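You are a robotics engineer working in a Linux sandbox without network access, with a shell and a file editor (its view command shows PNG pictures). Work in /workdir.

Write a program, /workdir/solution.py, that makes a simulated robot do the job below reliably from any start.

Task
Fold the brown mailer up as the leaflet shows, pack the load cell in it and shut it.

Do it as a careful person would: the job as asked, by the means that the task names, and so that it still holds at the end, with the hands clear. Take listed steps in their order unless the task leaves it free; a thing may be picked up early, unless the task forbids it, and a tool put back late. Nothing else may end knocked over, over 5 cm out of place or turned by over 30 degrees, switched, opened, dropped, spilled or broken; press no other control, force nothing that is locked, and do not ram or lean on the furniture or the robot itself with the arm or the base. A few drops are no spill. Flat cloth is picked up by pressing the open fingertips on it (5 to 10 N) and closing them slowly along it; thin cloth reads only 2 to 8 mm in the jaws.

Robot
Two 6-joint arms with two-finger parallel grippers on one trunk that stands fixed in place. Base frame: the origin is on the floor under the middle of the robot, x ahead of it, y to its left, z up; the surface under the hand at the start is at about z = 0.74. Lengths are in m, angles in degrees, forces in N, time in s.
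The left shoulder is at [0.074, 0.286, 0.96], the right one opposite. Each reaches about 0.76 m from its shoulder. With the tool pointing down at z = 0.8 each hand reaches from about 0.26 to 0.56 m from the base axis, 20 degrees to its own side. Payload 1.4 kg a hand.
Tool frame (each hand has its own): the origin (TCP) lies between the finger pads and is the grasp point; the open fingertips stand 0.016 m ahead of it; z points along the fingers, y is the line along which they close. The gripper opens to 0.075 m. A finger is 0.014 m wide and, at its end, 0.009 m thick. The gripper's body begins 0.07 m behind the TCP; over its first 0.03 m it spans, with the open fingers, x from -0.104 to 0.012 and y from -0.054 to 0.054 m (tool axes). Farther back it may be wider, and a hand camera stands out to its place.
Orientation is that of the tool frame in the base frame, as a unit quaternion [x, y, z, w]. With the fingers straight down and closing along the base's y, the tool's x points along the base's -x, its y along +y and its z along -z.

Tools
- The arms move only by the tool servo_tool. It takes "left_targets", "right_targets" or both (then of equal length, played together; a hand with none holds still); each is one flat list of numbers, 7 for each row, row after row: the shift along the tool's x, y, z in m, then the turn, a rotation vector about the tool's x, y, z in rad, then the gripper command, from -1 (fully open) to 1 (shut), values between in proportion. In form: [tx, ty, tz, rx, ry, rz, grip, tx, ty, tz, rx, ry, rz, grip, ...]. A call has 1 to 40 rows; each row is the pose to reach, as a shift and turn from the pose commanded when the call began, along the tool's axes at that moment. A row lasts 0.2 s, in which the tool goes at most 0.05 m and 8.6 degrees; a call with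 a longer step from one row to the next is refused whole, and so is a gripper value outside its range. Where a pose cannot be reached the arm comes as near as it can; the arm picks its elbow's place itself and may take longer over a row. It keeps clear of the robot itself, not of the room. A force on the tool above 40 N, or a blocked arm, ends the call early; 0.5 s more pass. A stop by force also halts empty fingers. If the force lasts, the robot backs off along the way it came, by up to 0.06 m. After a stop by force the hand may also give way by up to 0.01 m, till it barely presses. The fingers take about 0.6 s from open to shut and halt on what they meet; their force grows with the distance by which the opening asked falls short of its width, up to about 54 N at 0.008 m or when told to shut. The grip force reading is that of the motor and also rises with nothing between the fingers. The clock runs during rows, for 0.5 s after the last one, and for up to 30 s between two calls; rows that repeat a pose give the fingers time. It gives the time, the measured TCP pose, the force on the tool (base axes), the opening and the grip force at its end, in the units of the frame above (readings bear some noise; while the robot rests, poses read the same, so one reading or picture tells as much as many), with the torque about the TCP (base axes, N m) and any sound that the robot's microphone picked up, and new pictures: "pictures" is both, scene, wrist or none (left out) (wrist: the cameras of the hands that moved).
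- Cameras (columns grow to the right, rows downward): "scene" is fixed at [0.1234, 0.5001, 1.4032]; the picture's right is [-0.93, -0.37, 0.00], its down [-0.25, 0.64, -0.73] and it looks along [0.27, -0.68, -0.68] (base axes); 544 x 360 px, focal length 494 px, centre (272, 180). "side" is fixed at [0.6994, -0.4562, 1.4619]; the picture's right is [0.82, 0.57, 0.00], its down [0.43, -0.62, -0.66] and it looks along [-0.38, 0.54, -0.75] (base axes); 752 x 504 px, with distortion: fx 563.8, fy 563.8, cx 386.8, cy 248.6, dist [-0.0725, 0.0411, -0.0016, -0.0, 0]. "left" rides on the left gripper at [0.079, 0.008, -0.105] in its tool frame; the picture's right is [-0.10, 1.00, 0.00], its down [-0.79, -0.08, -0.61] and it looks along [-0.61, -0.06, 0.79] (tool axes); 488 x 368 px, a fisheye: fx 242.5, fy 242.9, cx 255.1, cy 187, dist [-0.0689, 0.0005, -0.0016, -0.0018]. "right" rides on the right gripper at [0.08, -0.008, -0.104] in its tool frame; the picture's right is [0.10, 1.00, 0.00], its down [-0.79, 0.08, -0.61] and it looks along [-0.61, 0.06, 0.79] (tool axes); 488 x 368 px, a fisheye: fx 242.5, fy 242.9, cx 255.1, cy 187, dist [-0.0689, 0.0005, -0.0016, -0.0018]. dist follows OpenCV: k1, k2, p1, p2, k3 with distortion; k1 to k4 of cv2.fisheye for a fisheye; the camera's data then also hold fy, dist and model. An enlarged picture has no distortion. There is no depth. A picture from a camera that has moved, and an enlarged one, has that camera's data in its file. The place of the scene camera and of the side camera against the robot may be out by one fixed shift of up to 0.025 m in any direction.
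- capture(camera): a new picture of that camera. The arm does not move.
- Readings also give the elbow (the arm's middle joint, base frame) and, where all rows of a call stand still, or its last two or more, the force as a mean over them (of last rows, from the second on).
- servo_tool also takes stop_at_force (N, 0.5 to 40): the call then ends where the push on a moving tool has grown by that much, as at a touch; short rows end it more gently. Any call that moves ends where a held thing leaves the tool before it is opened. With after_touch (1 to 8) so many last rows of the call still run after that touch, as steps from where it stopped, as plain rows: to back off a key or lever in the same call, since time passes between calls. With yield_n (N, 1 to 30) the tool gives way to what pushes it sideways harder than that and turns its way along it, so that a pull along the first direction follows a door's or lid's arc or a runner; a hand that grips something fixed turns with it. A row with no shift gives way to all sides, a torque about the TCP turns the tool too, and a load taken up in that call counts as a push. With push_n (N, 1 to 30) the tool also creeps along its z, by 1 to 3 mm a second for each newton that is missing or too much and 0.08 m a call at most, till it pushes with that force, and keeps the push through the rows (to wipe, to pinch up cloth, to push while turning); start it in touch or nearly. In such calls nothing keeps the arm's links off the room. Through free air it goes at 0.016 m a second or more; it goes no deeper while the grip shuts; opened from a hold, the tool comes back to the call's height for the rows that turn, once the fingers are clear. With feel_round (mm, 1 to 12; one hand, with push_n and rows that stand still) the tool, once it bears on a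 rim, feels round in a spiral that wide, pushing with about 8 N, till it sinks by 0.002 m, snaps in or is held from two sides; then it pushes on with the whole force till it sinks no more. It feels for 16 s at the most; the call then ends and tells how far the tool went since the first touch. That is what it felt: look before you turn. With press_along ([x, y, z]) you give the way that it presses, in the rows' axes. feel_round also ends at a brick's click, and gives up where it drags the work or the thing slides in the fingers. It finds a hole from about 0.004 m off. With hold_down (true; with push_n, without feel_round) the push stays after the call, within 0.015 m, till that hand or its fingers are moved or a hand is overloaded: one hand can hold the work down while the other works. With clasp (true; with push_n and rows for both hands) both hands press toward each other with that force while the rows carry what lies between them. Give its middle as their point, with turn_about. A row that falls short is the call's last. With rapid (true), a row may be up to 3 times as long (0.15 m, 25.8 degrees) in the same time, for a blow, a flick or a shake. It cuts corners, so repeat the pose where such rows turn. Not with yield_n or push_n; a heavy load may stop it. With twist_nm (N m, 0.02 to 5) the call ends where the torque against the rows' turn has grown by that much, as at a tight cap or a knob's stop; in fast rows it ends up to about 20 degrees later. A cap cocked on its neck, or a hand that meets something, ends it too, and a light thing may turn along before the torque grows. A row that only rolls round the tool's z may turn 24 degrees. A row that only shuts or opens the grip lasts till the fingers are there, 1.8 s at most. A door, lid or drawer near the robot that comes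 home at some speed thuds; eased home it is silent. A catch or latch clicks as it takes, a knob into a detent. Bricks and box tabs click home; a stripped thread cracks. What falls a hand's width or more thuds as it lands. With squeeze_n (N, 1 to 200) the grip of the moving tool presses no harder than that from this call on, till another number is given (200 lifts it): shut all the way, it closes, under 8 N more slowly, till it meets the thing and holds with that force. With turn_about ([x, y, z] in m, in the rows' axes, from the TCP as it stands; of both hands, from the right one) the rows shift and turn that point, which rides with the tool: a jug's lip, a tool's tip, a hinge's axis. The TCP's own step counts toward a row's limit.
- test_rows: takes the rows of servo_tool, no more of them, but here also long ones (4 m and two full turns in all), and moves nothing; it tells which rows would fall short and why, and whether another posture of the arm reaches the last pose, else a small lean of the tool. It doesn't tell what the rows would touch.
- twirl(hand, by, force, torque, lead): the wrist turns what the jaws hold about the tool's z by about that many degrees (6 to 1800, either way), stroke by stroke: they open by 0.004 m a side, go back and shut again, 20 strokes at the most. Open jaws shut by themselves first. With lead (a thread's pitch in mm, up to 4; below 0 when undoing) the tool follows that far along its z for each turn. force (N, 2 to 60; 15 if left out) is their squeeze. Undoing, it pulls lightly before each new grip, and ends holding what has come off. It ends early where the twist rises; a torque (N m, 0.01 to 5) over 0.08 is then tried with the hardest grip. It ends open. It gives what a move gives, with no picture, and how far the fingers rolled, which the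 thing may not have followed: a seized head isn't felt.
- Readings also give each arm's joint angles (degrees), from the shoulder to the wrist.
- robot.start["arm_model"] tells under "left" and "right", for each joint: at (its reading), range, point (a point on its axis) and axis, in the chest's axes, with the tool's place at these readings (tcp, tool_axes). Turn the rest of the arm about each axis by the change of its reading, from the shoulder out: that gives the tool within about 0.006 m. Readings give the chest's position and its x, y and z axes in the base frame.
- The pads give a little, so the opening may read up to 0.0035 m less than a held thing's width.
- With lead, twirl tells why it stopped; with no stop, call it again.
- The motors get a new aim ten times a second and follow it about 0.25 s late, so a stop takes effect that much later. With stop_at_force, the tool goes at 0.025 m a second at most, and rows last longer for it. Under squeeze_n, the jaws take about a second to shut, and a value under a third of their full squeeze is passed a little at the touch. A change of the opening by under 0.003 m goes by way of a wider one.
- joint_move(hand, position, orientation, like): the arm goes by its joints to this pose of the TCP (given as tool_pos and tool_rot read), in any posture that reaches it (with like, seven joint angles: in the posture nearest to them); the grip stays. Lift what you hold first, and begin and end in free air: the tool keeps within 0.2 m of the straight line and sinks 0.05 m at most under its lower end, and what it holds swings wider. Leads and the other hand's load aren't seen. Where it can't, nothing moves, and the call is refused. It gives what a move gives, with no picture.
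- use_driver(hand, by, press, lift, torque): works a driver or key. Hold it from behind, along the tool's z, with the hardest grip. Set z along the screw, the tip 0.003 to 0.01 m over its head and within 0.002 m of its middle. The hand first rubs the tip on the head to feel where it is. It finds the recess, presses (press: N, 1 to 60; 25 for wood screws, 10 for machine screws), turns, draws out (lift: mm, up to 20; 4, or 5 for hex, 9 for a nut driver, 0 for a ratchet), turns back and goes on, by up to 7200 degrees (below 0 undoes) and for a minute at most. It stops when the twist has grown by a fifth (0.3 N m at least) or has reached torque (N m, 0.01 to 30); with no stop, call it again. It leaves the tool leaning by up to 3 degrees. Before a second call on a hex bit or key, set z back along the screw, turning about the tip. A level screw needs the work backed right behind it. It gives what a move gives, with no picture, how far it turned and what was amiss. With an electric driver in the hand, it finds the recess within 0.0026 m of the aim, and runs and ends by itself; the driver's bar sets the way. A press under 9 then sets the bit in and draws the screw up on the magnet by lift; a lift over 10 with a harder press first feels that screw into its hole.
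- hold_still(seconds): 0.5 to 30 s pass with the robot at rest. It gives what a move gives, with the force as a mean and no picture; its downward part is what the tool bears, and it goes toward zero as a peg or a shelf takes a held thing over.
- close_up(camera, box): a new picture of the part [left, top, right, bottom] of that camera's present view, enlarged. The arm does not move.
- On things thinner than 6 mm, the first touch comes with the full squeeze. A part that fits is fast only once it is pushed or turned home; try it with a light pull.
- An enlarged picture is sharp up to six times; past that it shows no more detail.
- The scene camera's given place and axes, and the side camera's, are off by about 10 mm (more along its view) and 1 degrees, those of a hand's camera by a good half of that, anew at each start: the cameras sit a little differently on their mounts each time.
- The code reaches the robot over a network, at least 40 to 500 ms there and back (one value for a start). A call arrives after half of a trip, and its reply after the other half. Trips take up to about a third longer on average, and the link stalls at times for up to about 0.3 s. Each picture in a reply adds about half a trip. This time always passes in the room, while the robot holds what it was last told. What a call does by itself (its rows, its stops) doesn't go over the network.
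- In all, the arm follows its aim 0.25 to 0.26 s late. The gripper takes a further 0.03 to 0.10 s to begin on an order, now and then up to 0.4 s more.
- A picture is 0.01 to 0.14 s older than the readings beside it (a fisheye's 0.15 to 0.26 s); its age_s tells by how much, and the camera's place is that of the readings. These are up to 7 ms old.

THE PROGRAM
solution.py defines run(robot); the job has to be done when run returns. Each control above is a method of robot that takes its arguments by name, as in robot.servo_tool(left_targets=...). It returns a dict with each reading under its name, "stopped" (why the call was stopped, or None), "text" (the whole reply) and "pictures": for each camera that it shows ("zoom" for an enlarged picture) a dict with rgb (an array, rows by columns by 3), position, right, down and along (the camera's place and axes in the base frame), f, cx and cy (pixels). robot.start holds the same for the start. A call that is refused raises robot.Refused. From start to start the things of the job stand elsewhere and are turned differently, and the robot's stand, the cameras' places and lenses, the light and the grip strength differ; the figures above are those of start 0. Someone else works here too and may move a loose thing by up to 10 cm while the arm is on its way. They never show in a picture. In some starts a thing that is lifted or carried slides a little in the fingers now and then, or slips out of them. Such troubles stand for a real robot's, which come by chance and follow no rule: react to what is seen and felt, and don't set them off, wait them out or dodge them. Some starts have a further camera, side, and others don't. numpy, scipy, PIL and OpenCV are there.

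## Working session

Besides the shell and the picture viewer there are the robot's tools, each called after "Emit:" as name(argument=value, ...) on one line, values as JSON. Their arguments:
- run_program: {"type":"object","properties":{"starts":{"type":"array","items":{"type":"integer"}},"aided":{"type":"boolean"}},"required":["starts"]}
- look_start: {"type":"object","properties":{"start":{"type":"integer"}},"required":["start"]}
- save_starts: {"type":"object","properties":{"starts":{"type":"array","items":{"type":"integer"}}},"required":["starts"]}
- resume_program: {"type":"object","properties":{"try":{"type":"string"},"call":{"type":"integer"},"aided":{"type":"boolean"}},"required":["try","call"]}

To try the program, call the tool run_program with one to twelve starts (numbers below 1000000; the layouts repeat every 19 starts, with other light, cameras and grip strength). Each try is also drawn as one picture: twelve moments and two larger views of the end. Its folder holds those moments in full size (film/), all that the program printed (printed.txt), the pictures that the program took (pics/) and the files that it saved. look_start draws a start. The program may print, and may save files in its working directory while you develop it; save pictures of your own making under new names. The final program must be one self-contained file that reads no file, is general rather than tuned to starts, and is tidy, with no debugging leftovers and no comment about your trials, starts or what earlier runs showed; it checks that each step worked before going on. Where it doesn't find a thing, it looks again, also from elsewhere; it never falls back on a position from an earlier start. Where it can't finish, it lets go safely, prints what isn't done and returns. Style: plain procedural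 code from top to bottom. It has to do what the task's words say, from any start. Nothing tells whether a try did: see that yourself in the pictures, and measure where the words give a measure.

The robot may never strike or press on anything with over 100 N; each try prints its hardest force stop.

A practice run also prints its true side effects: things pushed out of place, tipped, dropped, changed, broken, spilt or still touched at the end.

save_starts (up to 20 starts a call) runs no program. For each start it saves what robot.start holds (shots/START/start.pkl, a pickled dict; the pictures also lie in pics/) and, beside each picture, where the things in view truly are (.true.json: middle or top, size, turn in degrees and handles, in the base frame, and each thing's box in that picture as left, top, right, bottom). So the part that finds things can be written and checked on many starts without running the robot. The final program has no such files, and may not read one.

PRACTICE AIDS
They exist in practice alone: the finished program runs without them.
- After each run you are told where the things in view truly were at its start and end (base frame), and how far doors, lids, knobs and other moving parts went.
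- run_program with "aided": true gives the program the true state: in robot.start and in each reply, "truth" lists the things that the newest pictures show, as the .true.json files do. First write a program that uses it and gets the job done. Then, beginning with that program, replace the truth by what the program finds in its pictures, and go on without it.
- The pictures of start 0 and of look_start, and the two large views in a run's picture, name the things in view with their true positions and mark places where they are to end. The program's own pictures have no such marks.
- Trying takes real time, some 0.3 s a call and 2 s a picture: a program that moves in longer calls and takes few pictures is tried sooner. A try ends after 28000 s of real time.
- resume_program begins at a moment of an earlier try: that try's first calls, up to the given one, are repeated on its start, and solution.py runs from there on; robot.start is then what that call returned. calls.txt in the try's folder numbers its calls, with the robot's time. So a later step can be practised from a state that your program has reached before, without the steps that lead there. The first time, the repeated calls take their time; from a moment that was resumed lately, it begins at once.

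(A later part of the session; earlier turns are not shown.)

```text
truly, at the start (base frame, m): brown mailer middle [0.283, 0.232, 0.741], turned -118.0 degrees; load cell middle [0.393, -0.057, 0.758], turned 55.0 degrees; brown mailer inside top [0.286, 0.23, 0.743], turned -118.0 degrees; brown mailer right inner wall middle [0.211, 0.097, 0.741], turned to -0.0 degrees (shut 90.0, open 0.0); brown mailer right back ear middle [0.3, 0.123, 0.741], turned to 0.0 degrees (shut 90.0, open 0.0); brown mailer right wall top middle [0.224, 0.121, 0.741], turned to -0.0 degrees (shut 90.0, open 0.0); brown mailer right outer wall middle [0.237, 0.146, 0.741], turned to -0.0 degrees (shut 90.0, open 0.0); brown mailer right lid wing middle [0.365, 0.099, 0.741], turned to 0.0 degrees (shut 90.0, open 0.0); brown mailer left wall top middle [0.342, 0.343, 0.741], turned to -0.0 degrees (shut 90.0, open 0.0); brown mailer left inner wall middle [0.354, 0.367, 0.741], turned to -0.0 degrees (shut 90.0, open 0.0); brown mailer left outer wall middle [0.329, 0.319, 0.741], turned to -0.0 degrees (shut 90.0, open 0.0); brown mailer left front ear middle [0.265, 0.342, 0.741], turned to -0.0 degrees (shut 90.0, open 0.0); brown mailer right front ear middle [0.182, 0.185, 0.741], turned to -0.0 degrees (shut 90.0, open 0.0); brown mailer left back ear middle [0.383, 0.279, 0.741], turned to 0.0 degrees (shut 90.0, open 0.0); brown mailer back wall middle [0.343, 0.2, 0.741], turned to -0.0 degrees (shut 90.0, open 0.0); brown mailer lid middle [0.402, 0.169, 0.741], turned to -0.0 degrees (shut 90.0, open 0.0)
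truly, at the end (base frame, m): brown mailer middle [0.427, 0.163, 0.741], turned -94.0 degrees; brown mailer inside top [0.431, 0.163, 0.743], turned -94.0 degrees; red cable nut middle [0.385, -0.327, 0.897], turned -90.0 degrees; cable bushing middle [0.385, -0.327, 0.881], turned -90.0 degrees; blue head plate middle [0.385, -0.327, 0.869], turned -90.0 degrees; rubber middle [0.385, -0.327, 0.855], turned -90.0 degrees; neck disc middle [0.385, -0.327, 0.842], turned -90.0 degrees; rubber middle [0.385, -0.327, 0.83], turned -90.0 degrees; neck disc middle [0.385, -0.327, 0.817], turned -90.0 degrees; rubber middle [0.385, -0.327, 0.805], turned -90.0 degrees; neck disc middle [0.385, -0.327, 0.792], turned -90.0 degrees; rubber middle [0.385, -0.327, 0.78], turned -90.0 degrees; brown mailer left wall top middle [0.432, 0.233, 0.791], turned to 79.3 degrees (shut 90.0, open 0.0); brown mailer left front ear middle [0.406, 0.235, 0.765], turned to 89.3 degrees (shut 90.0, open 0.0); brown mailer left outer wall middle [0.432, 0.237, 0.766], turned to 89.5 degrees (shut 90.0, open 0.0); brown mailer left inner wall middle [0.432, 0.23, 0.768], turned to 99.7 degrees (shut 90.0, open 0.0)
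truly, parts that move: brown mailer right inner wall turns from 90 (shut) to 0 (open) degrees: -0 at the start, -0 to 108.3 on the way, 98.8 at the end; brown mailer right back ear turns from 90 (shut) to 0 (open) degrees: 0 at the start, -2.6 to 153.7 on the way, 89.3 at the end; brown mailer right wall top turns from 90 (shut) to 0 (open) degrees: -0 at the start, -0 to 98.2 on the way, 80.2 at the end; brown mailer right outer wall turns from 90 (shut) to 0 (open) degrees: -0 at the start, -0 to 90.5 on the way, 89.5 at the end; brown mailer right lid wing turns from 90 (shut) to 0 (open) degrees: 0 at the start, 0 to 172 on the way, 103.4 at the end; brown mailer left wall top turns from 90 (shut) to 0 (open) degrees: -0 at the start, -0 to 93.8 on the way, 79.3 at the end; brown mailer left inner wall turns from 90 (shut) to 0 (open) degrees: -0 at the start, -0 to 111.2 on the way, 99.7 at the end; brown mailer left outer wall turns from 90 (shut) to 0 (open) degrees: -0 at the start, -0 to 90.6 on the way, 89.5 at the end
The mailer is folded, packed and shut.

start 121: the program ran to its end; ended at 1031 s after 451 calls; force stops 0; side effects: none; picture: runs/095_start121/film.png
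truly, at the start (base frame, m): brown mailer middle [0.331, 0.088, 0.741], turned -96.0 degrees; load cell middle [0.33, -0.127, 0.758], turned 154.0 degrees; brown mailer inside top [0.335, 0.087, 0.743], turned -96.0 degrees; brown mailer left wall top middle [0.344, 0.213, 0.741], turned to -0.0 degrees (shut 90.0, open 0.0); brown mailer left outer wall middle [0.341, 0.185, 0.741], turned to -0.0 degrees (shut 90.0, open 0.0); brown mailer left inner wall middle [0.347, 0.24, 0.741], turned to -0.0 degrees (shut 90.0, open 0.0); brown mailer left back ear middle [0.407, 0.169, 0.741], turned to 0.0 degrees (shut 90.0, open 0.0); brown mailer left front ear middle [0.274, 0.183, 0.741], turned to -0.0 degrees (shut 90.0, open 0.0); brown mailer left lid wing middle [0.474, 0.152, 0.741], turned to 0.0 degrees (shut 90.0, open 0.0); brown mailer back wall middle [0.399, 0.08, 0.741], turned to -0.0 degrees (shut 90.0, open 0.0); brown mailer lid middle [0.466, 0.073, 0.741], turned to -0.0 degrees (shut 90.0, open 0.0); brown mailer front wall middle [0.263, 0.095, 0.741], turned to 0.0 degrees (shut 90.0, open 0.0); brown mailer right inner wall middle [0.315, -0.064, 0.741], turned to -0.0 degrees (shut 90.0, open 0.0); brown mailer right wall top middle [0.318, -0.038, 0.741], turned to -0.0 degrees (shut 90.0, open 0.0); brown mailer right front ear middle [0.255, 0.007, 0.741], turned to -0.0 degrees (shut 90.0, open 0.0); brown mailer right outer wall middle [0.321, -0.01, 0.741], turned to -0.0 degrees (shut 90.0, open 0.0)
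truly, at the end (base frame, m): brown mailer middle [0.43, 0.17, 0.741], turned -94.0 degrees; load cell middle [0.433, 0.173, 0.761], turned -165.0 degrees; brown mailer inside top [0.434, 0.169, 0.743], turned -94.0 degrees; red cable nut middle [0.385, -0.327, 0.897], turned -90.0 degrees; cable bushing middle [0.385, -0.327, 0.881], turned -90.0 degrees; blue head plate middle [0.385, -0.327, 0.869], turned -90.0 degrees; rubber middle [0.385, -0.327, 0.855], turned -90.0 degrees; neck disc middle [0.385, -0.327, 0.842], turned -90.0 degrees; rubber middle [0.385, -0.327, 0.83], turned -90.0 degrees; neck disc middle [0.385, -0.327, 0.817], turned -90.0 degrees; rubber middle [0.385, -0.327, 0.805], turned -90.0 degrees; neck disc middle [0.385, -0.327, 0.792], turned -90.0 degrees; rubber middle [0.385, -0.327, 0.78], turned -90.0 degrees; brown mailer left wall top middle [0.434, 0.24, 0.791], turned to 78.8 degrees (shut 90.0, open 0.0); brown mailer left front ear middle [0.409, 0.241, 0.765], turned to 89.3 degrees (shut 90.0, open 0.0); brown mailer left outer wall middle [0.435, 0.243, 0.766], turned to 89.5 degrees (shut 90.0, open 0.0)
truly, parts that move: brown mailer left wall top turns from 90 (shut) to 0 (open) degrees: -0 at the start, -0 to 95.1 on the way, 78.8 at the end; brown mailer left outer wall turns from 90 (shut) to 0 (open) degrees: -0 at the start, -0 to 90.6 on the way, 89.5 at the end; brown mailer left inner wall turns from 90 (shut) to 0 (open) degrees: -0 at the start, -0 to 110 on the way, 100.2 at the end; brown mailer left back ear turns from 90 (shut) to 0 (open) degrees: 0 at the start, -2.1 to 154.3 on the way, 89.3 at the end; brown mailer left front ear turns from 90 (shut) to 0 (open) degrees: -0 at the start, -0 to 138.5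 on the way, 89.3 at the end; brown mailer left lid wing turns from 90 (shut) to 0 (open) degrees: 0 at the start, -0.3 to 172 on the way, 96.9 at the end; brown mailer back wall turns from 90 (shut) to 0 (open) degrees: -0 at the start, -0 to 136.1 on the way, 91.5 at the end; brown mailer lid turns from 90 (shut) to 0 (open) degrees: -0 at the start, -2.7 to 91.7 on the way, 91.7 at the end
The mailer is folded, packed and shut.

start 125: the program ran to its end; ended at 908 s after 407 calls; force stops 0; side effects: none; picture: runs/095_start125/film.png
truly, at the start (base frame, m): brown mailer middle [0.316, 0.095, 0.741], turned 161.0 degrees; load cell middle [0.406, -0.132, 0.758], turned 93.0 degrees; brown mailer inside top [0.315, 0.091, 0.743], turned 161.0 degrees; red cable nut middle [0.385, -0.427, 0.897], turned -90.0 degrees; cable bushing middle [0.385, -0.427, 0.881], turned -90.0 degrees; blue head plate middle [0.385, -0.427, 0.869], turned -90.0 degrees; rubber middle [0.385, -0.427, 0.855], turned -90.0 degrees; neck disc middle [0.385, -0.427, 0.842], turned -90.0 degrees; rubber middle [0.385, -0.427, 0.83], turned -90.0 degrees; neck disc middle [0.385, -0.427, 0.817], turned -90.0 degrees; rubber middle [0.385, -0.427, 0.805], turned -90.0 degrees; brown mailer front wall middle [0.338, 0.159, 0.741], turned to 0.0 degrees (shut 90.0, open 0.0); brown mailer right front ear middle [0.254, 0.187, 0.741], turned to -0.0 degrees (shut 90.0, open 0.0); neck disc middle [0.385, -0.427, 0.792], turned -90.0 degrees; rubber middle [0.385, -0.427, 0.78], turned -90.0 degrees; brown mailer left front ear middle [0.421, 0.129, 0.741], turned to -0.0 degrees (shut 90.0, open 0.0)
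truly, at the end (base frame, m): brown mailer middle [0.429, 0.062, 0.741], turned -98.0 degrees; load cell middle [0.437, 0.067, 0.761], turned 54.0 degrees; brown mailer inside top [0.433, 0.061, 0.743], turned -98.0 degrees; red cable nut middle [0.385, -0.427, 0.897], turned -90.0 degrees; cable bushing middle [0.385, -0.427, 0.881], turned -90.0 degrees; blue head plate middle [0.385, -0.427, 0.869], turned -90.0 degrees; rubber middle [0.385, -0.427, 0.855], turned -90.0 degrees; neck disc middle [0.385, -0.427, 0.842], turned -90.0 degrees; rubber middle [0.385, -0.427, 0.83], turned -90.0 degrees; neck disc middle [0.385, -0.427, 0.817], turned -90.0 degrees; rubber middle [0.385, -0.427, 0.805], turned -90.0 degrees; neck disc middle [0.385, -0.427, 0.792], turned -90.0 degrees; rubber middle [0.385, -0.427, 0.78], turned -90.0 degrees; cracked rubber middle [0.415, -0.287, 0.748], turned -90.0 degrees; brown mailer left wall top middle [0.439, 0.131, 0.791], turned to 79.8 degrees (shut 90.0, open 0.0); brown mailer left front ear middle [0.414, 0.135, 0.765], turned to 89.3 degrees (shut 90.0, open 0.0)
truly, parts that move: brown mailer front wall turns from 90 (shut) to 0 (open) degrees: 0 at the start, 0 to 116.1 on the way, 88.9 at the end; brown mailer right front ear turns from 90 (shut) to 0 (open) degrees: -0 at the start, -0 to 149.1 on the way, 89.3 at the end; brown mailer left front ear turns from 90 (shut) to 0 (open) degrees: -0 at the start, -0 to 138.3 on the way, 89.3 at the end; brown mailer back wall turns from 90 (shut) to 0 (open) degrees: -0 at the start, -0.1 to 135.3 on the way, 91.4 at the end; brown mailer right outer wall turns from 90 (shut) to 0 (open) degrees: -0 at the start, -0 to 90.6 on the way, 89.5 at the end; brown mailer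 left outer wall turns from 90 (shut) to 0 (open) degrees: -0 at the start, -0 to 90.5 on the way, 89.5 at the end; brown mailer right back ear turns from 90 (shut) to 0 (open) degrees: 0 at the start, -1.3 to 158.4 on the way, 89.3 at the end; brown mailer lid turns from 90 (shut) to 0 (open) degrees: -0 at the start, -1 to 91.7 on the way, 91.7 at the end
The mailer is folded, packed and shut.

start 128: the program ran to its end; ended at 1309 s after 556 calls; force stops 0; side effects: none; picture: runs/095_start128/film.png
truly, at the start (base frame, m): brown mailer middle [0.245, 0.207, 0.741], turned -67.0 degrees; load cell middle [0.437, -0.001, 0.758], turned -148.0 degrees; brown mailer inside top [0.249, 0.209, 0.743], turned -67.0 degrees; red cable nut middle [0.385, -0.277, 0.897], turned -90.0 degrees; cable bushing middle [0.385, -0.277, 0.881], turned -90.0 degrees; blue head plate middle [0.385, -0.277, 0.869], turned -90.0 degrees; rubber middle [0.385, -0.277, 0.855], turned -90.0 degrees; neck disc middle [0.385, -0.277, 0.842], turned -90.0 degrees; rubber middle [0.385, -0.277, 0.83], turned -90.0 degrees; neck disc middle [0.385, -0.277, 0.817], turned -90.0 degrees; rubber middle [0.385, -0.277, 0.805], turned -90.0 degrees; neck disc middle [0.385, -0.277, 0.792], turned -90.0 degrees; rubber middle [0.385, -0.277, 0.78], turned -90.0 degrees; scrap tray middle [0.425, -0.422, 0.752], turned -90.0 degrees; brown mailer left lid wing middle [0.338, 0.334, 0.741], turned to 0.0 degrees (shut 90.0, open 0.0); brown mailer left back ear middle [0.271, 0.315, 0.741], turned to 0.0 degrees (shut 90.0, open 0.0)
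truly, at the end (base frame, m): brown mailer middle [0.404, 0.189, 0.741], turned -96.0 degrees; load cell middle [0.405, 0.192, 0.761], turned -170.0 degrees; brown mailer inside top [0.408, 0.188, 0.743], turned -96.0 degrees; red cable nut middle [0.385, -0.277, 0.897], turned -90.0 degrees; cable bushing middle [0.385, -0.277, 0.881], turned -90.0 degrees; blue head plate middle [0.385, -0.277, 0.869], turned -90.0 degrees; rubber middle [0.385, -0.277, 0.855], turned -90.0 degrees; neck disc middle [0.385, -0.277, 0.842], turned -90.0 degrees; rubber middle [0.385, -0.277, 0.83], turned -90.0 degrees; neck disc middle [0.385, -0.277, 0.817], turned -90.0 degrees; rubber middle [0.385, -0.277, 0.805], turned -90.0 degrees; neck disc middle [0.385, -0.277, 0.792], turned -90.0 degrees; brown mailer left wall top middle [0.411, 0.258, 0.791], turned to 79.6 degrees (shut 90.0, open 0.0); rubber middle [0.385, -0.277, 0.78], turned -90.0 degrees; brown mailer left outer wall middle [0.411, 0.262, 0.766], turned to 89.5 degrees (shut 90.0, open 0.0); brown mailer left inner wall middle [0.41, 0.255, 0.768], turned to 99.4 degrees (shut 90.0, open 0.0)
truly, parts that move: brown mailer left lid wing turns from 90 (shut) to 0 (open) degrees: 0 at the start, -0.2 to 172 on the way, 98.1 at the end; brown mailer left back ear turns from 90 (shut) to 0 (open) degrees: 0 at the start, -1.5 to 156.5 on the way, 89.3 at the end; brown mailer left wall top turns from 90 (shut) to 0 (open) degrees: -0 at the start, -0 to 97.5 on the way, 79.6 at the end; brown mailer back wall turns from 90 (shut) to 0 (open) degrees: -0 at the start, -0 to 135.5 on the way, 91.5 at the end; brown mailer left outer wall turns from 90 (shut) to 0 (open) degrees: -0 at the start, -0 to 90.6 on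 the way, 89.5 at the end; brown mailer left inner wall turns from 90 (shut) to 0 (open) degrees: -0 at the start, -0 to 110.1 on the way, 99.4 at the end; brown mailer lid turns from 90 (shut) to 0 (open) degrees: -0 at the start, -1.6 to 91.7 on the way, 91.7 at the end; brown mailer left front ear turns from 90 (shut) to 0 (open) degrees: -0 at the start, -0 to 137.5 on the way, 89.3 at the end
Trying to shut the lid: the left wing did not fold.
The mailer is folded, packed and shut.

start 131: the program ran to its end; ended at 984 s after 462 calls; force stops 1, the hardest at 40 N; side effects: none; picture: runs/095_start131/film.png
truly, at the start (base frame, m): brown mailer middle [0.492, 0.187, 0.741], turned 132.0 degrees; load cell middle [0.59, -0.086, 0.758], turned -166.0 degrees; brown mailer inside top [0.489, 0.184, 0.743], turned 132.0 degrees; brown mailer right back ear middle [0.383, 0.209, 0.741], turned to 0.0 degrees (shut 90.0, open 0.0); brown mailer right wall top middle [0.408, 0.281, 0.741], turned to -0.0 degrees (shut 90.0, open 0.0); brown mailer right inner wall middle [0.39, 0.301, 0.741], turned to -0.0 degrees (shut 90.0, open 0.0); brown mailer right outer wall middle [0.426, 0.26, 0.741], turned to -0.0 degrees (shut 90.0, open 0.0); brown mailer right lid wing middle [0.338, 0.156, 0.741], turned to 0.0 degrees (shut 90.0, open 0.0); red cable nut middle [0.485, -0.277, 0.897], turned -90.0 degrees; cable bushing middle [0.485, -0.277, 0.881], turned -90.0 degrees; blue head plate middle [0.485, -0.277, 0.869], turned -90.0 degrees; brown mailer back wall middle [0.44, 0.141, 0.741], turned to -0.0 degrees (shut 90.0, open 0.0); rubber middle [0.485, -0.277, 0.855], turned -90.0 degrees; brown mailer right front ear middle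 [0.483, 0.297, 0.741], turned to -0.0 degrees (shut 90.0, open 0.0); neck disc middle [0.485, -0.277, 0.842], turned -90.0 degrees; brown mailer lid middle [0.39, 0.097, 0.741], turned to -0.0 degrees (shut 90.0, open 0.0)
truly, at the end (base frame, m): brown mailer middle [0.417, 0.206, 0.741], turned -93.0 degrees; load cell middle [0.424, 0.208, 0.761], turned -123.0 degrees; brown mailer inside top [0.421, 0.206, 0.743], turned -93.0 degrees; red cable nut middle [0.485, -0.277, 0.897], turned -90.0 degrees; cable bushing middle [0.485, -0.277, 0.881], turned -90.0 degrees; blue head plate middle [0.485, -0.277, 0.869], turned -90.0 degrees; brown mailer left wall top middle [0.421, 0.276, 0.791], turned to 80.2 degrees (shut 90.0, open 0.0); rubber middle [0.485, -0.277, 0.855], turned -90.0 degrees; neck disc middle [0.485, -0.277, 0.842], turned -90.0 degrees; brown mailer left front ear middle [0.395, 0.278, 0.765], turned to 89.3 degrees (shut 90.0, open 0.0); rubber middle [0.485, -0.277, 0.83], turned -90.0 degrees; brown mailer left outer wall middle [0.421, 0.28, 0.766], turned to 89.5 degrees (shut 90.0, open 0.0); brown mailer left lid wing middle [0.421, 0.265, 0.771], turned to 98.7 degrees (shut 90.0, open 0.0); brown mailer left inner wall middle [0.421, 0.273, 0.768], turned to 98.8 degrees (shut 90.0, open 0.0); neck disc middle [0.485, -0.277, 0.817], turned -90.0 degrees; brown mailer lid middle [0.417, 0.206, 0.788], turned to 91.8 degrees (shut 90.0, open 0.0)
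truly, parts that move: brown mailer right back ear turns from 90 (shut) to 0 (open) degrees: 0 at the start, -2.1 to 159.5 on the way, 89.3 at the end; brown mailer right wall top turns from 90 (shut) to 0 (open) degrees: -0 at the start, -0.1 to 96.3 on the way, 79.4 at the end; brown mailer right inner wall turns from 90 (shut) to 0 (open) degrees: -0 at the start, -0 to 112 on the way, 99.6 at the end; brown mailer right outer wall turns from 90 (shut) to 0 (open) degrees: -0 at the start, -0 to 90.5 on the way, 89.5 at the end; brown mailer right lid wing turns from 90 (shut) to 0 (open) degrees: 0 at the start, 0 to 172 on the way, 103.4 at the end; brown mailer back wall turns from 90 (shut) to 0 (open) degrees: -0 at the start, -0 to 136.1 on the way, 91.4 at the end; brown mailer right front ear turns from 90 (shut) to 0 (open) degrees: -0 at the start, -0 to 136.7 on the way, 89.3 at the end; brown mailer lid turns from 90 (shut) to 0 (open) degrees: -0 at the start, -3.4 to 91.8 on the way, 91.8 at the end
Trying to raise the front wall: stopped in row 3 (left hand): the force on the tool passed its limit at 40 N (the readings are from after the stop); the commanded pose is now the measured one.
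Trying to pack the load cell: the load cell slipped out.
The mailer is folded, packed and shut.

start 133: the program ran to its end; ended at 942 s after 438 calls; force stops 0; side effects: none; picture: runs/095_start133/film.png
truly, at the start (base frame, m): brown mailer middle [0.294, -0.034, 0.741], turned -102.0 degrees; load cell middle [0.368, -0.214, 0.758], turned 69.0 degrees; brown mailer inside top [0.298, -0.035, 0.743], turned -102.0 degrees; brown mailer left front ear middle [0.247, 0.067, 0.741], turned to -0.0 degrees (shut 90.0, open 0.0); red cable nut middle [0.385, -0.477, 0.897], turned -90.0 degrees; brown mailer left outer wall middle [0.315, 0.062, 0.741], turned to -0.0 degrees (shut 90.0, open 0.0); brown mailer left wall top middle [0.321, 0.089, 0.741], turned to -0.0 degrees (shut 90.0, open 0.0); brown mailer front wall middle [0.227, -0.019, 0.741], turned to 0.0 degrees (shut 90.0, open 0.0); cable bushing middle [0.385, -0.477, 0.881], turned -90.0 degrees; blue head plate middle [0.385, -0.477, 0.869], turned -90.0 degrees; brown mailer left inner wall middle [0.326, 0.116, 0.741], turned to -0.0 degrees (shut 90.0, open 0.0); brown mailer left back ear middle [0.378, 0.038, 0.741], turned to 0.0 degrees (shut 90.0, open 0.0); rubber middle [0.385, -0.477, 0.855], turned -90.0 degrees; neck disc middle [0.385, -0.477, 0.842], turned -90.0 degrees; brown mailer back wall middle [0.361, -0.048, 0.741], turned to -0.0 degrees (shut 90.0, open 0.0); rubber middle [0.385, -0.477, 0.83], turned -90.0 degrees
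truly, at the end (base frame, m): brown mailer middle [0.455, 0.03, 0.741], turned -92.0 degrees; load cell middle [0.448, 0.03, 0.761], turned 132.0 degrees; brown mailer inside top [0.459, 0.029, 0.743], turned -92.0 degrees; red cable nut middle [0.385, -0.477, 0.897], turned -90.0 degrees; cable bushing middle [0.385, -0.477, 0.881], turned -90.0 degrees; blue head plate middle [0.385, -0.477, 0.869], turned -90.0 degrees; rubber middle [0.385, -0.477, 0.855], turned -90.0 degrees; neck disc middle [0.385, -0.477, 0.842], turned -90.0 degrees; rubber middle [0.385, -0.477, 0.83], turned -90.0 degrees; neck disc middle [0.385, -0.477, 0.817], turned -90.0 degrees; rubber middle [0.385, -0.477, 0.805], turned -90.0 degrees; neck disc middle [0.385, -0.477, 0.792], turned -90.0 degrees; rubber middle [0.385, -0.477, 0.78], turned -90.0 degrees; cracked rubber middle [0.415, -0.337, 0.748], turned -90.0 degrees; brown mailer left wall top middle [0.458, 0.1, 0.791], turned to 80.2 degrees (shut 90.0, open 0.0); brown mailer left front ear middle [0.432, 0.101, 0.765], turned to 89.3 degrees (shut 90.0, open 0.0)
truly, parts that move: brown mailer left front ear turns from 90 (shut) to 0 (open) degrees: -0 at the start, -0 to 151.1 on the way, 89.3 at the end; brown mailer left outer wall turns from 90 (shut) to 0 (open) degrees: -0 at the start, -0 to 90.6 on the way, 89.5 at the end; brown mailer left wall top turns from 90 (shut) to 0 (open) degrees: -0 at the start, -0 to 96.4 on the way, 80.2 at the end; brown mailer front wall turns from 90 (shut) to 0 (open) degrees: 0 at the start, 0 to 119.7 on the way, 88.6 at the end; brown mailer left inner wall turns from 90 (shut) to 0 (open) degrees: -0 at the start, -0 to 107.1 on the way, 98.8 at the end; brown mailer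 left back ear turns from 90 (shut) to 0 (open) degrees: 0 at the start, -0.6 to 155.8 on the way, 89.3 at the end; brown mailer back wall turns from 90 (shut) to 0 (open) degrees: -0 at the start, -0 to 134.7 on the way, 91.5 at the end; brown mailer right inner wall turns from 90 (shut) to 0 (open) degrees: -0 at the start, -0 to 107.3 on the way, 98.7 at the end
The mailer is folded, packed and shut.
```

```bash
cd /workdir; python3 - <<'EOF'
from PIL import Image,ImageDraw
import glob
S=Image.new('RGB',(4*330,3*270))
for i,s in enumerate((107,108,110,111,113,118,120,121,125,128,131,133)):
    f=sorted(glob.glob(f'runs/095_start{s}/pics/*_left.png'))[-1]
    m=Image.open(f).convert('RGB').crop((135,10,375,206)).resize((330,270),Image.LANCZOS).point(lambda v:int(255*(v/255)**.75))
    ImageDraw.Draw(m).text((4,4),f'{s} '+f.split('/')[-1],fill=(255,255,0));S.paste(m,(i%4*330,i//4*270))
S.save('/tmp/s.jpg',quality=90)
EOF
ls runs/095_start118/pics/*.png | xargs -n1 basename | tail -n 45 | tr '\n' ' '; echo; ls runs/095_start120/pics/*.png | xargs -n1 basename | tail -n 14 | tr '\n' ' '; head -n 3 runs/095_start118/calls.txt
```

```text
347_left.png 363_right.png 366_right.png 368_right.png 371_right.png 374_right.png 383_right.png 385_right.png 389_left.png 396_right.png 416_left.png 440_left.png 443_left.png 488_left.png 495_left.png 498_left.png 503_right.png 516_left.png 518_left.png 520_left.png 523_left.png 525_left.png 528_left.png 562_left.png 569_left.png 572_left.png 577_right.png 590_left.png 592_left.png 594_left.png 597_left.png 599_left.png 601_left.png 613_left.png 618_right.png 630_left.png 634_left.png 662_left.png 667_right.png 680_left.png 682_left.png 684_left.png 695_left.png 697_left.png 700_left.png 
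359_right.png 363_right.png 365_right.png 367_right.png 370_right.png 379_right.png 382_right.png 385_left.png 392_right.png 413_left.png 436_left.png 439_left.png 475_left.png 478_left.png 1 1.2 s servo_tool
2 3.1 s servo_tool
3 4.1 s joint_move
```

View /tmp/s.jpg

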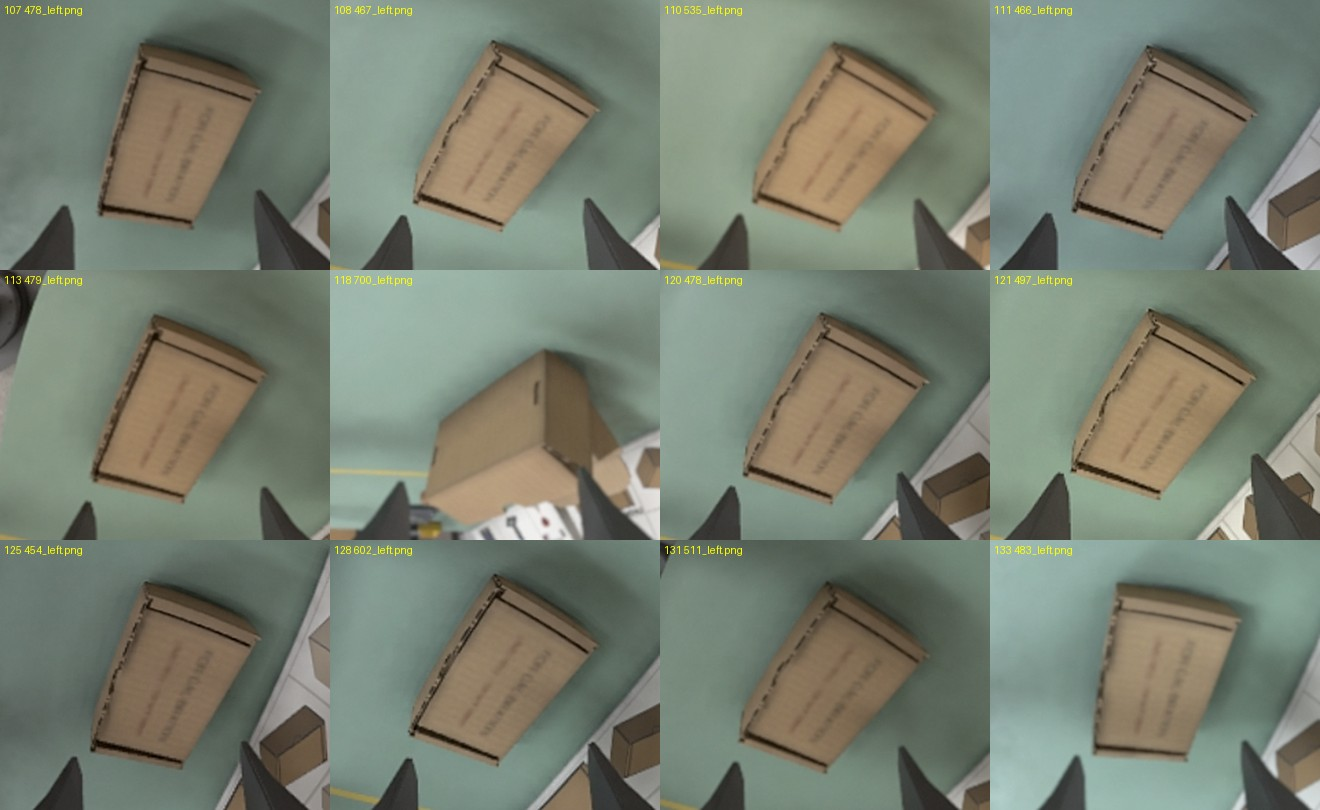

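View /workdir/runs/095_start118/film.png

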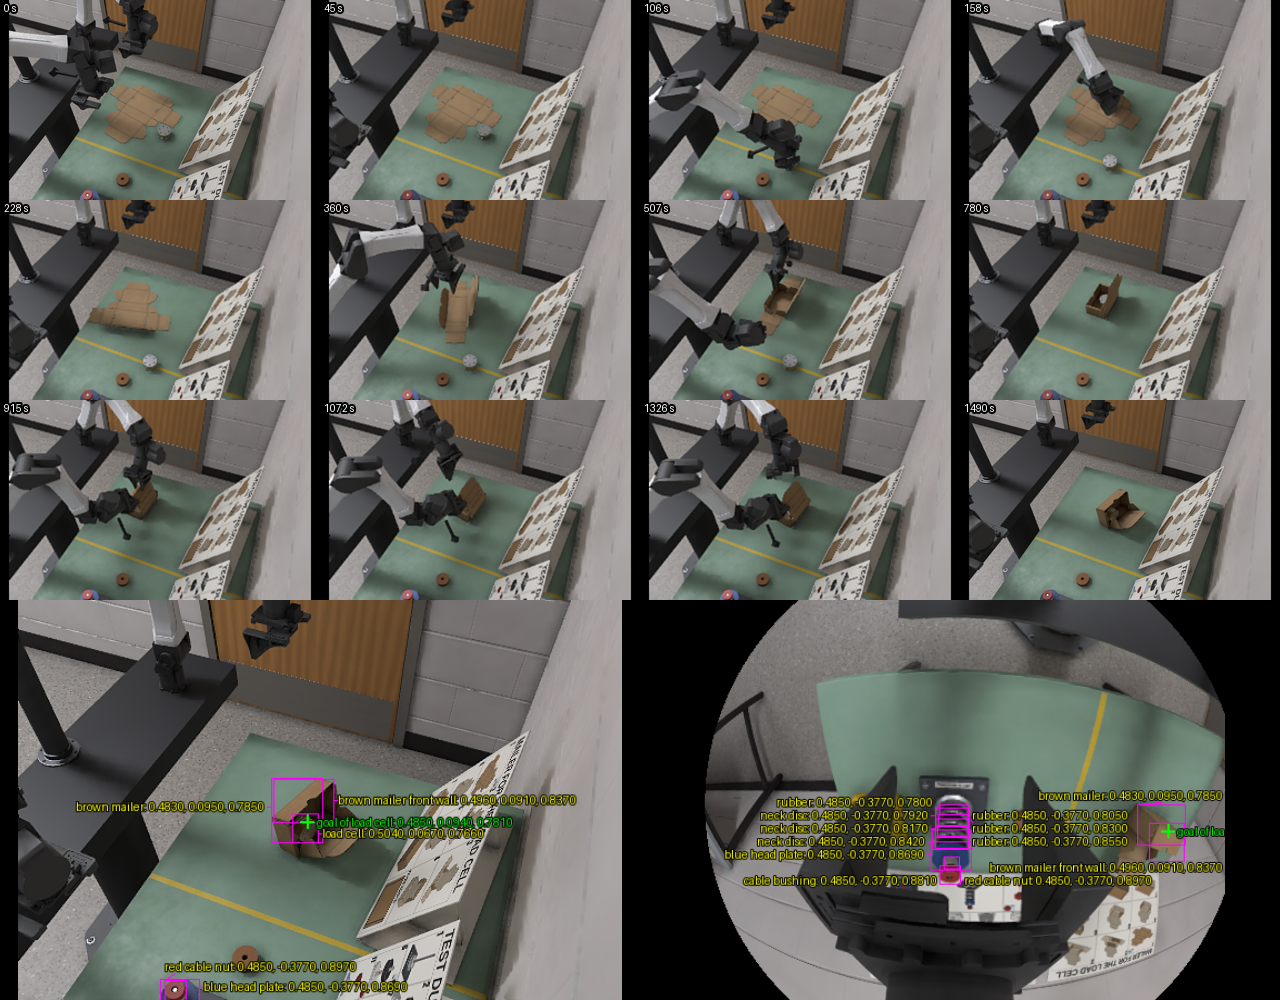

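```bash
cd /workdir; python3 - <<'EOF'
from PIL import Image,ImageDraw
S=Image.new('RGB',(3*400,2*330))
for i,(s,n) in enumerate(((120,'382_right'),(120,'385_left'),(120,'439_left'),(118,'443_left'),(118,'488_left'),(118,'495_left'))):
    m=Image.open(f'runs/095_start{s}/pics/{n}.png').convert('RGB').crop((105,0,405,248)).resize((400,330),Image.LANCZOS).point(lambda v:int(255*(v/255)**.75))
    ImageDraw.Draw(m).text((4,4),f'{s} {n}',fill=(255,255,0));S.paste(m,(i%3*400,i//3*330))
S.save('/tmp/s.jpg',quality=90)
EOF
cmp solution.py final_095.py && echo "solution.py is the file that was tried"; sed -n 1,16p solution.py; grep -n -i -E '#.*(trial|start [0-9]|run [0-9]|earlier|debug|todo)' solution.py; grep -n 'print(' solution.py
```

```text
solution.py is the file that was tried
"""Fold a flat mailer (FEFCO 0427) as its leaflet shows, pack the load cell in it and shut it.

Lengths are in mm, angles in degrees, forces in N. The mailer's own frame lies under the middle of its
base, with x to its right, y towards the lid and z up. The hand cameras find the mailer and the angles of
its creases by fitting a model of it to their pictures; the same fit checks each fold.
"""
from functools import lru_cache
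from itertools import product

import cv2
import numpy as np
from numpy.linalg import inv, norm
from scipy.optimize import least_squares
from scipy.spatial.transform import Rotation

HANDS = ('left', 'right')
2088:            print(f'Trying to {name}: {trouble}.')
2097:            print('Not done: ' + '; '.join(name for name, _ in STEPS[index:]) + '.')
2101:    print('The mailer is folded, packed and shut.' if upright else 'Not done: the back wall leans out.')
```

View /tmp/s.jpg

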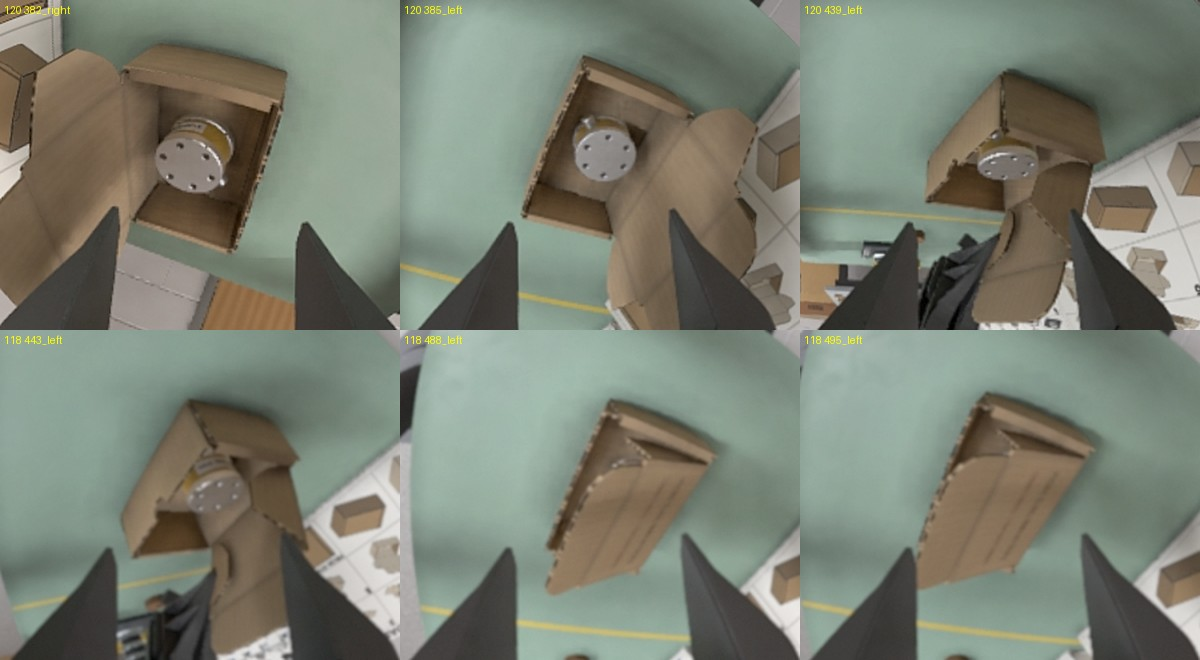

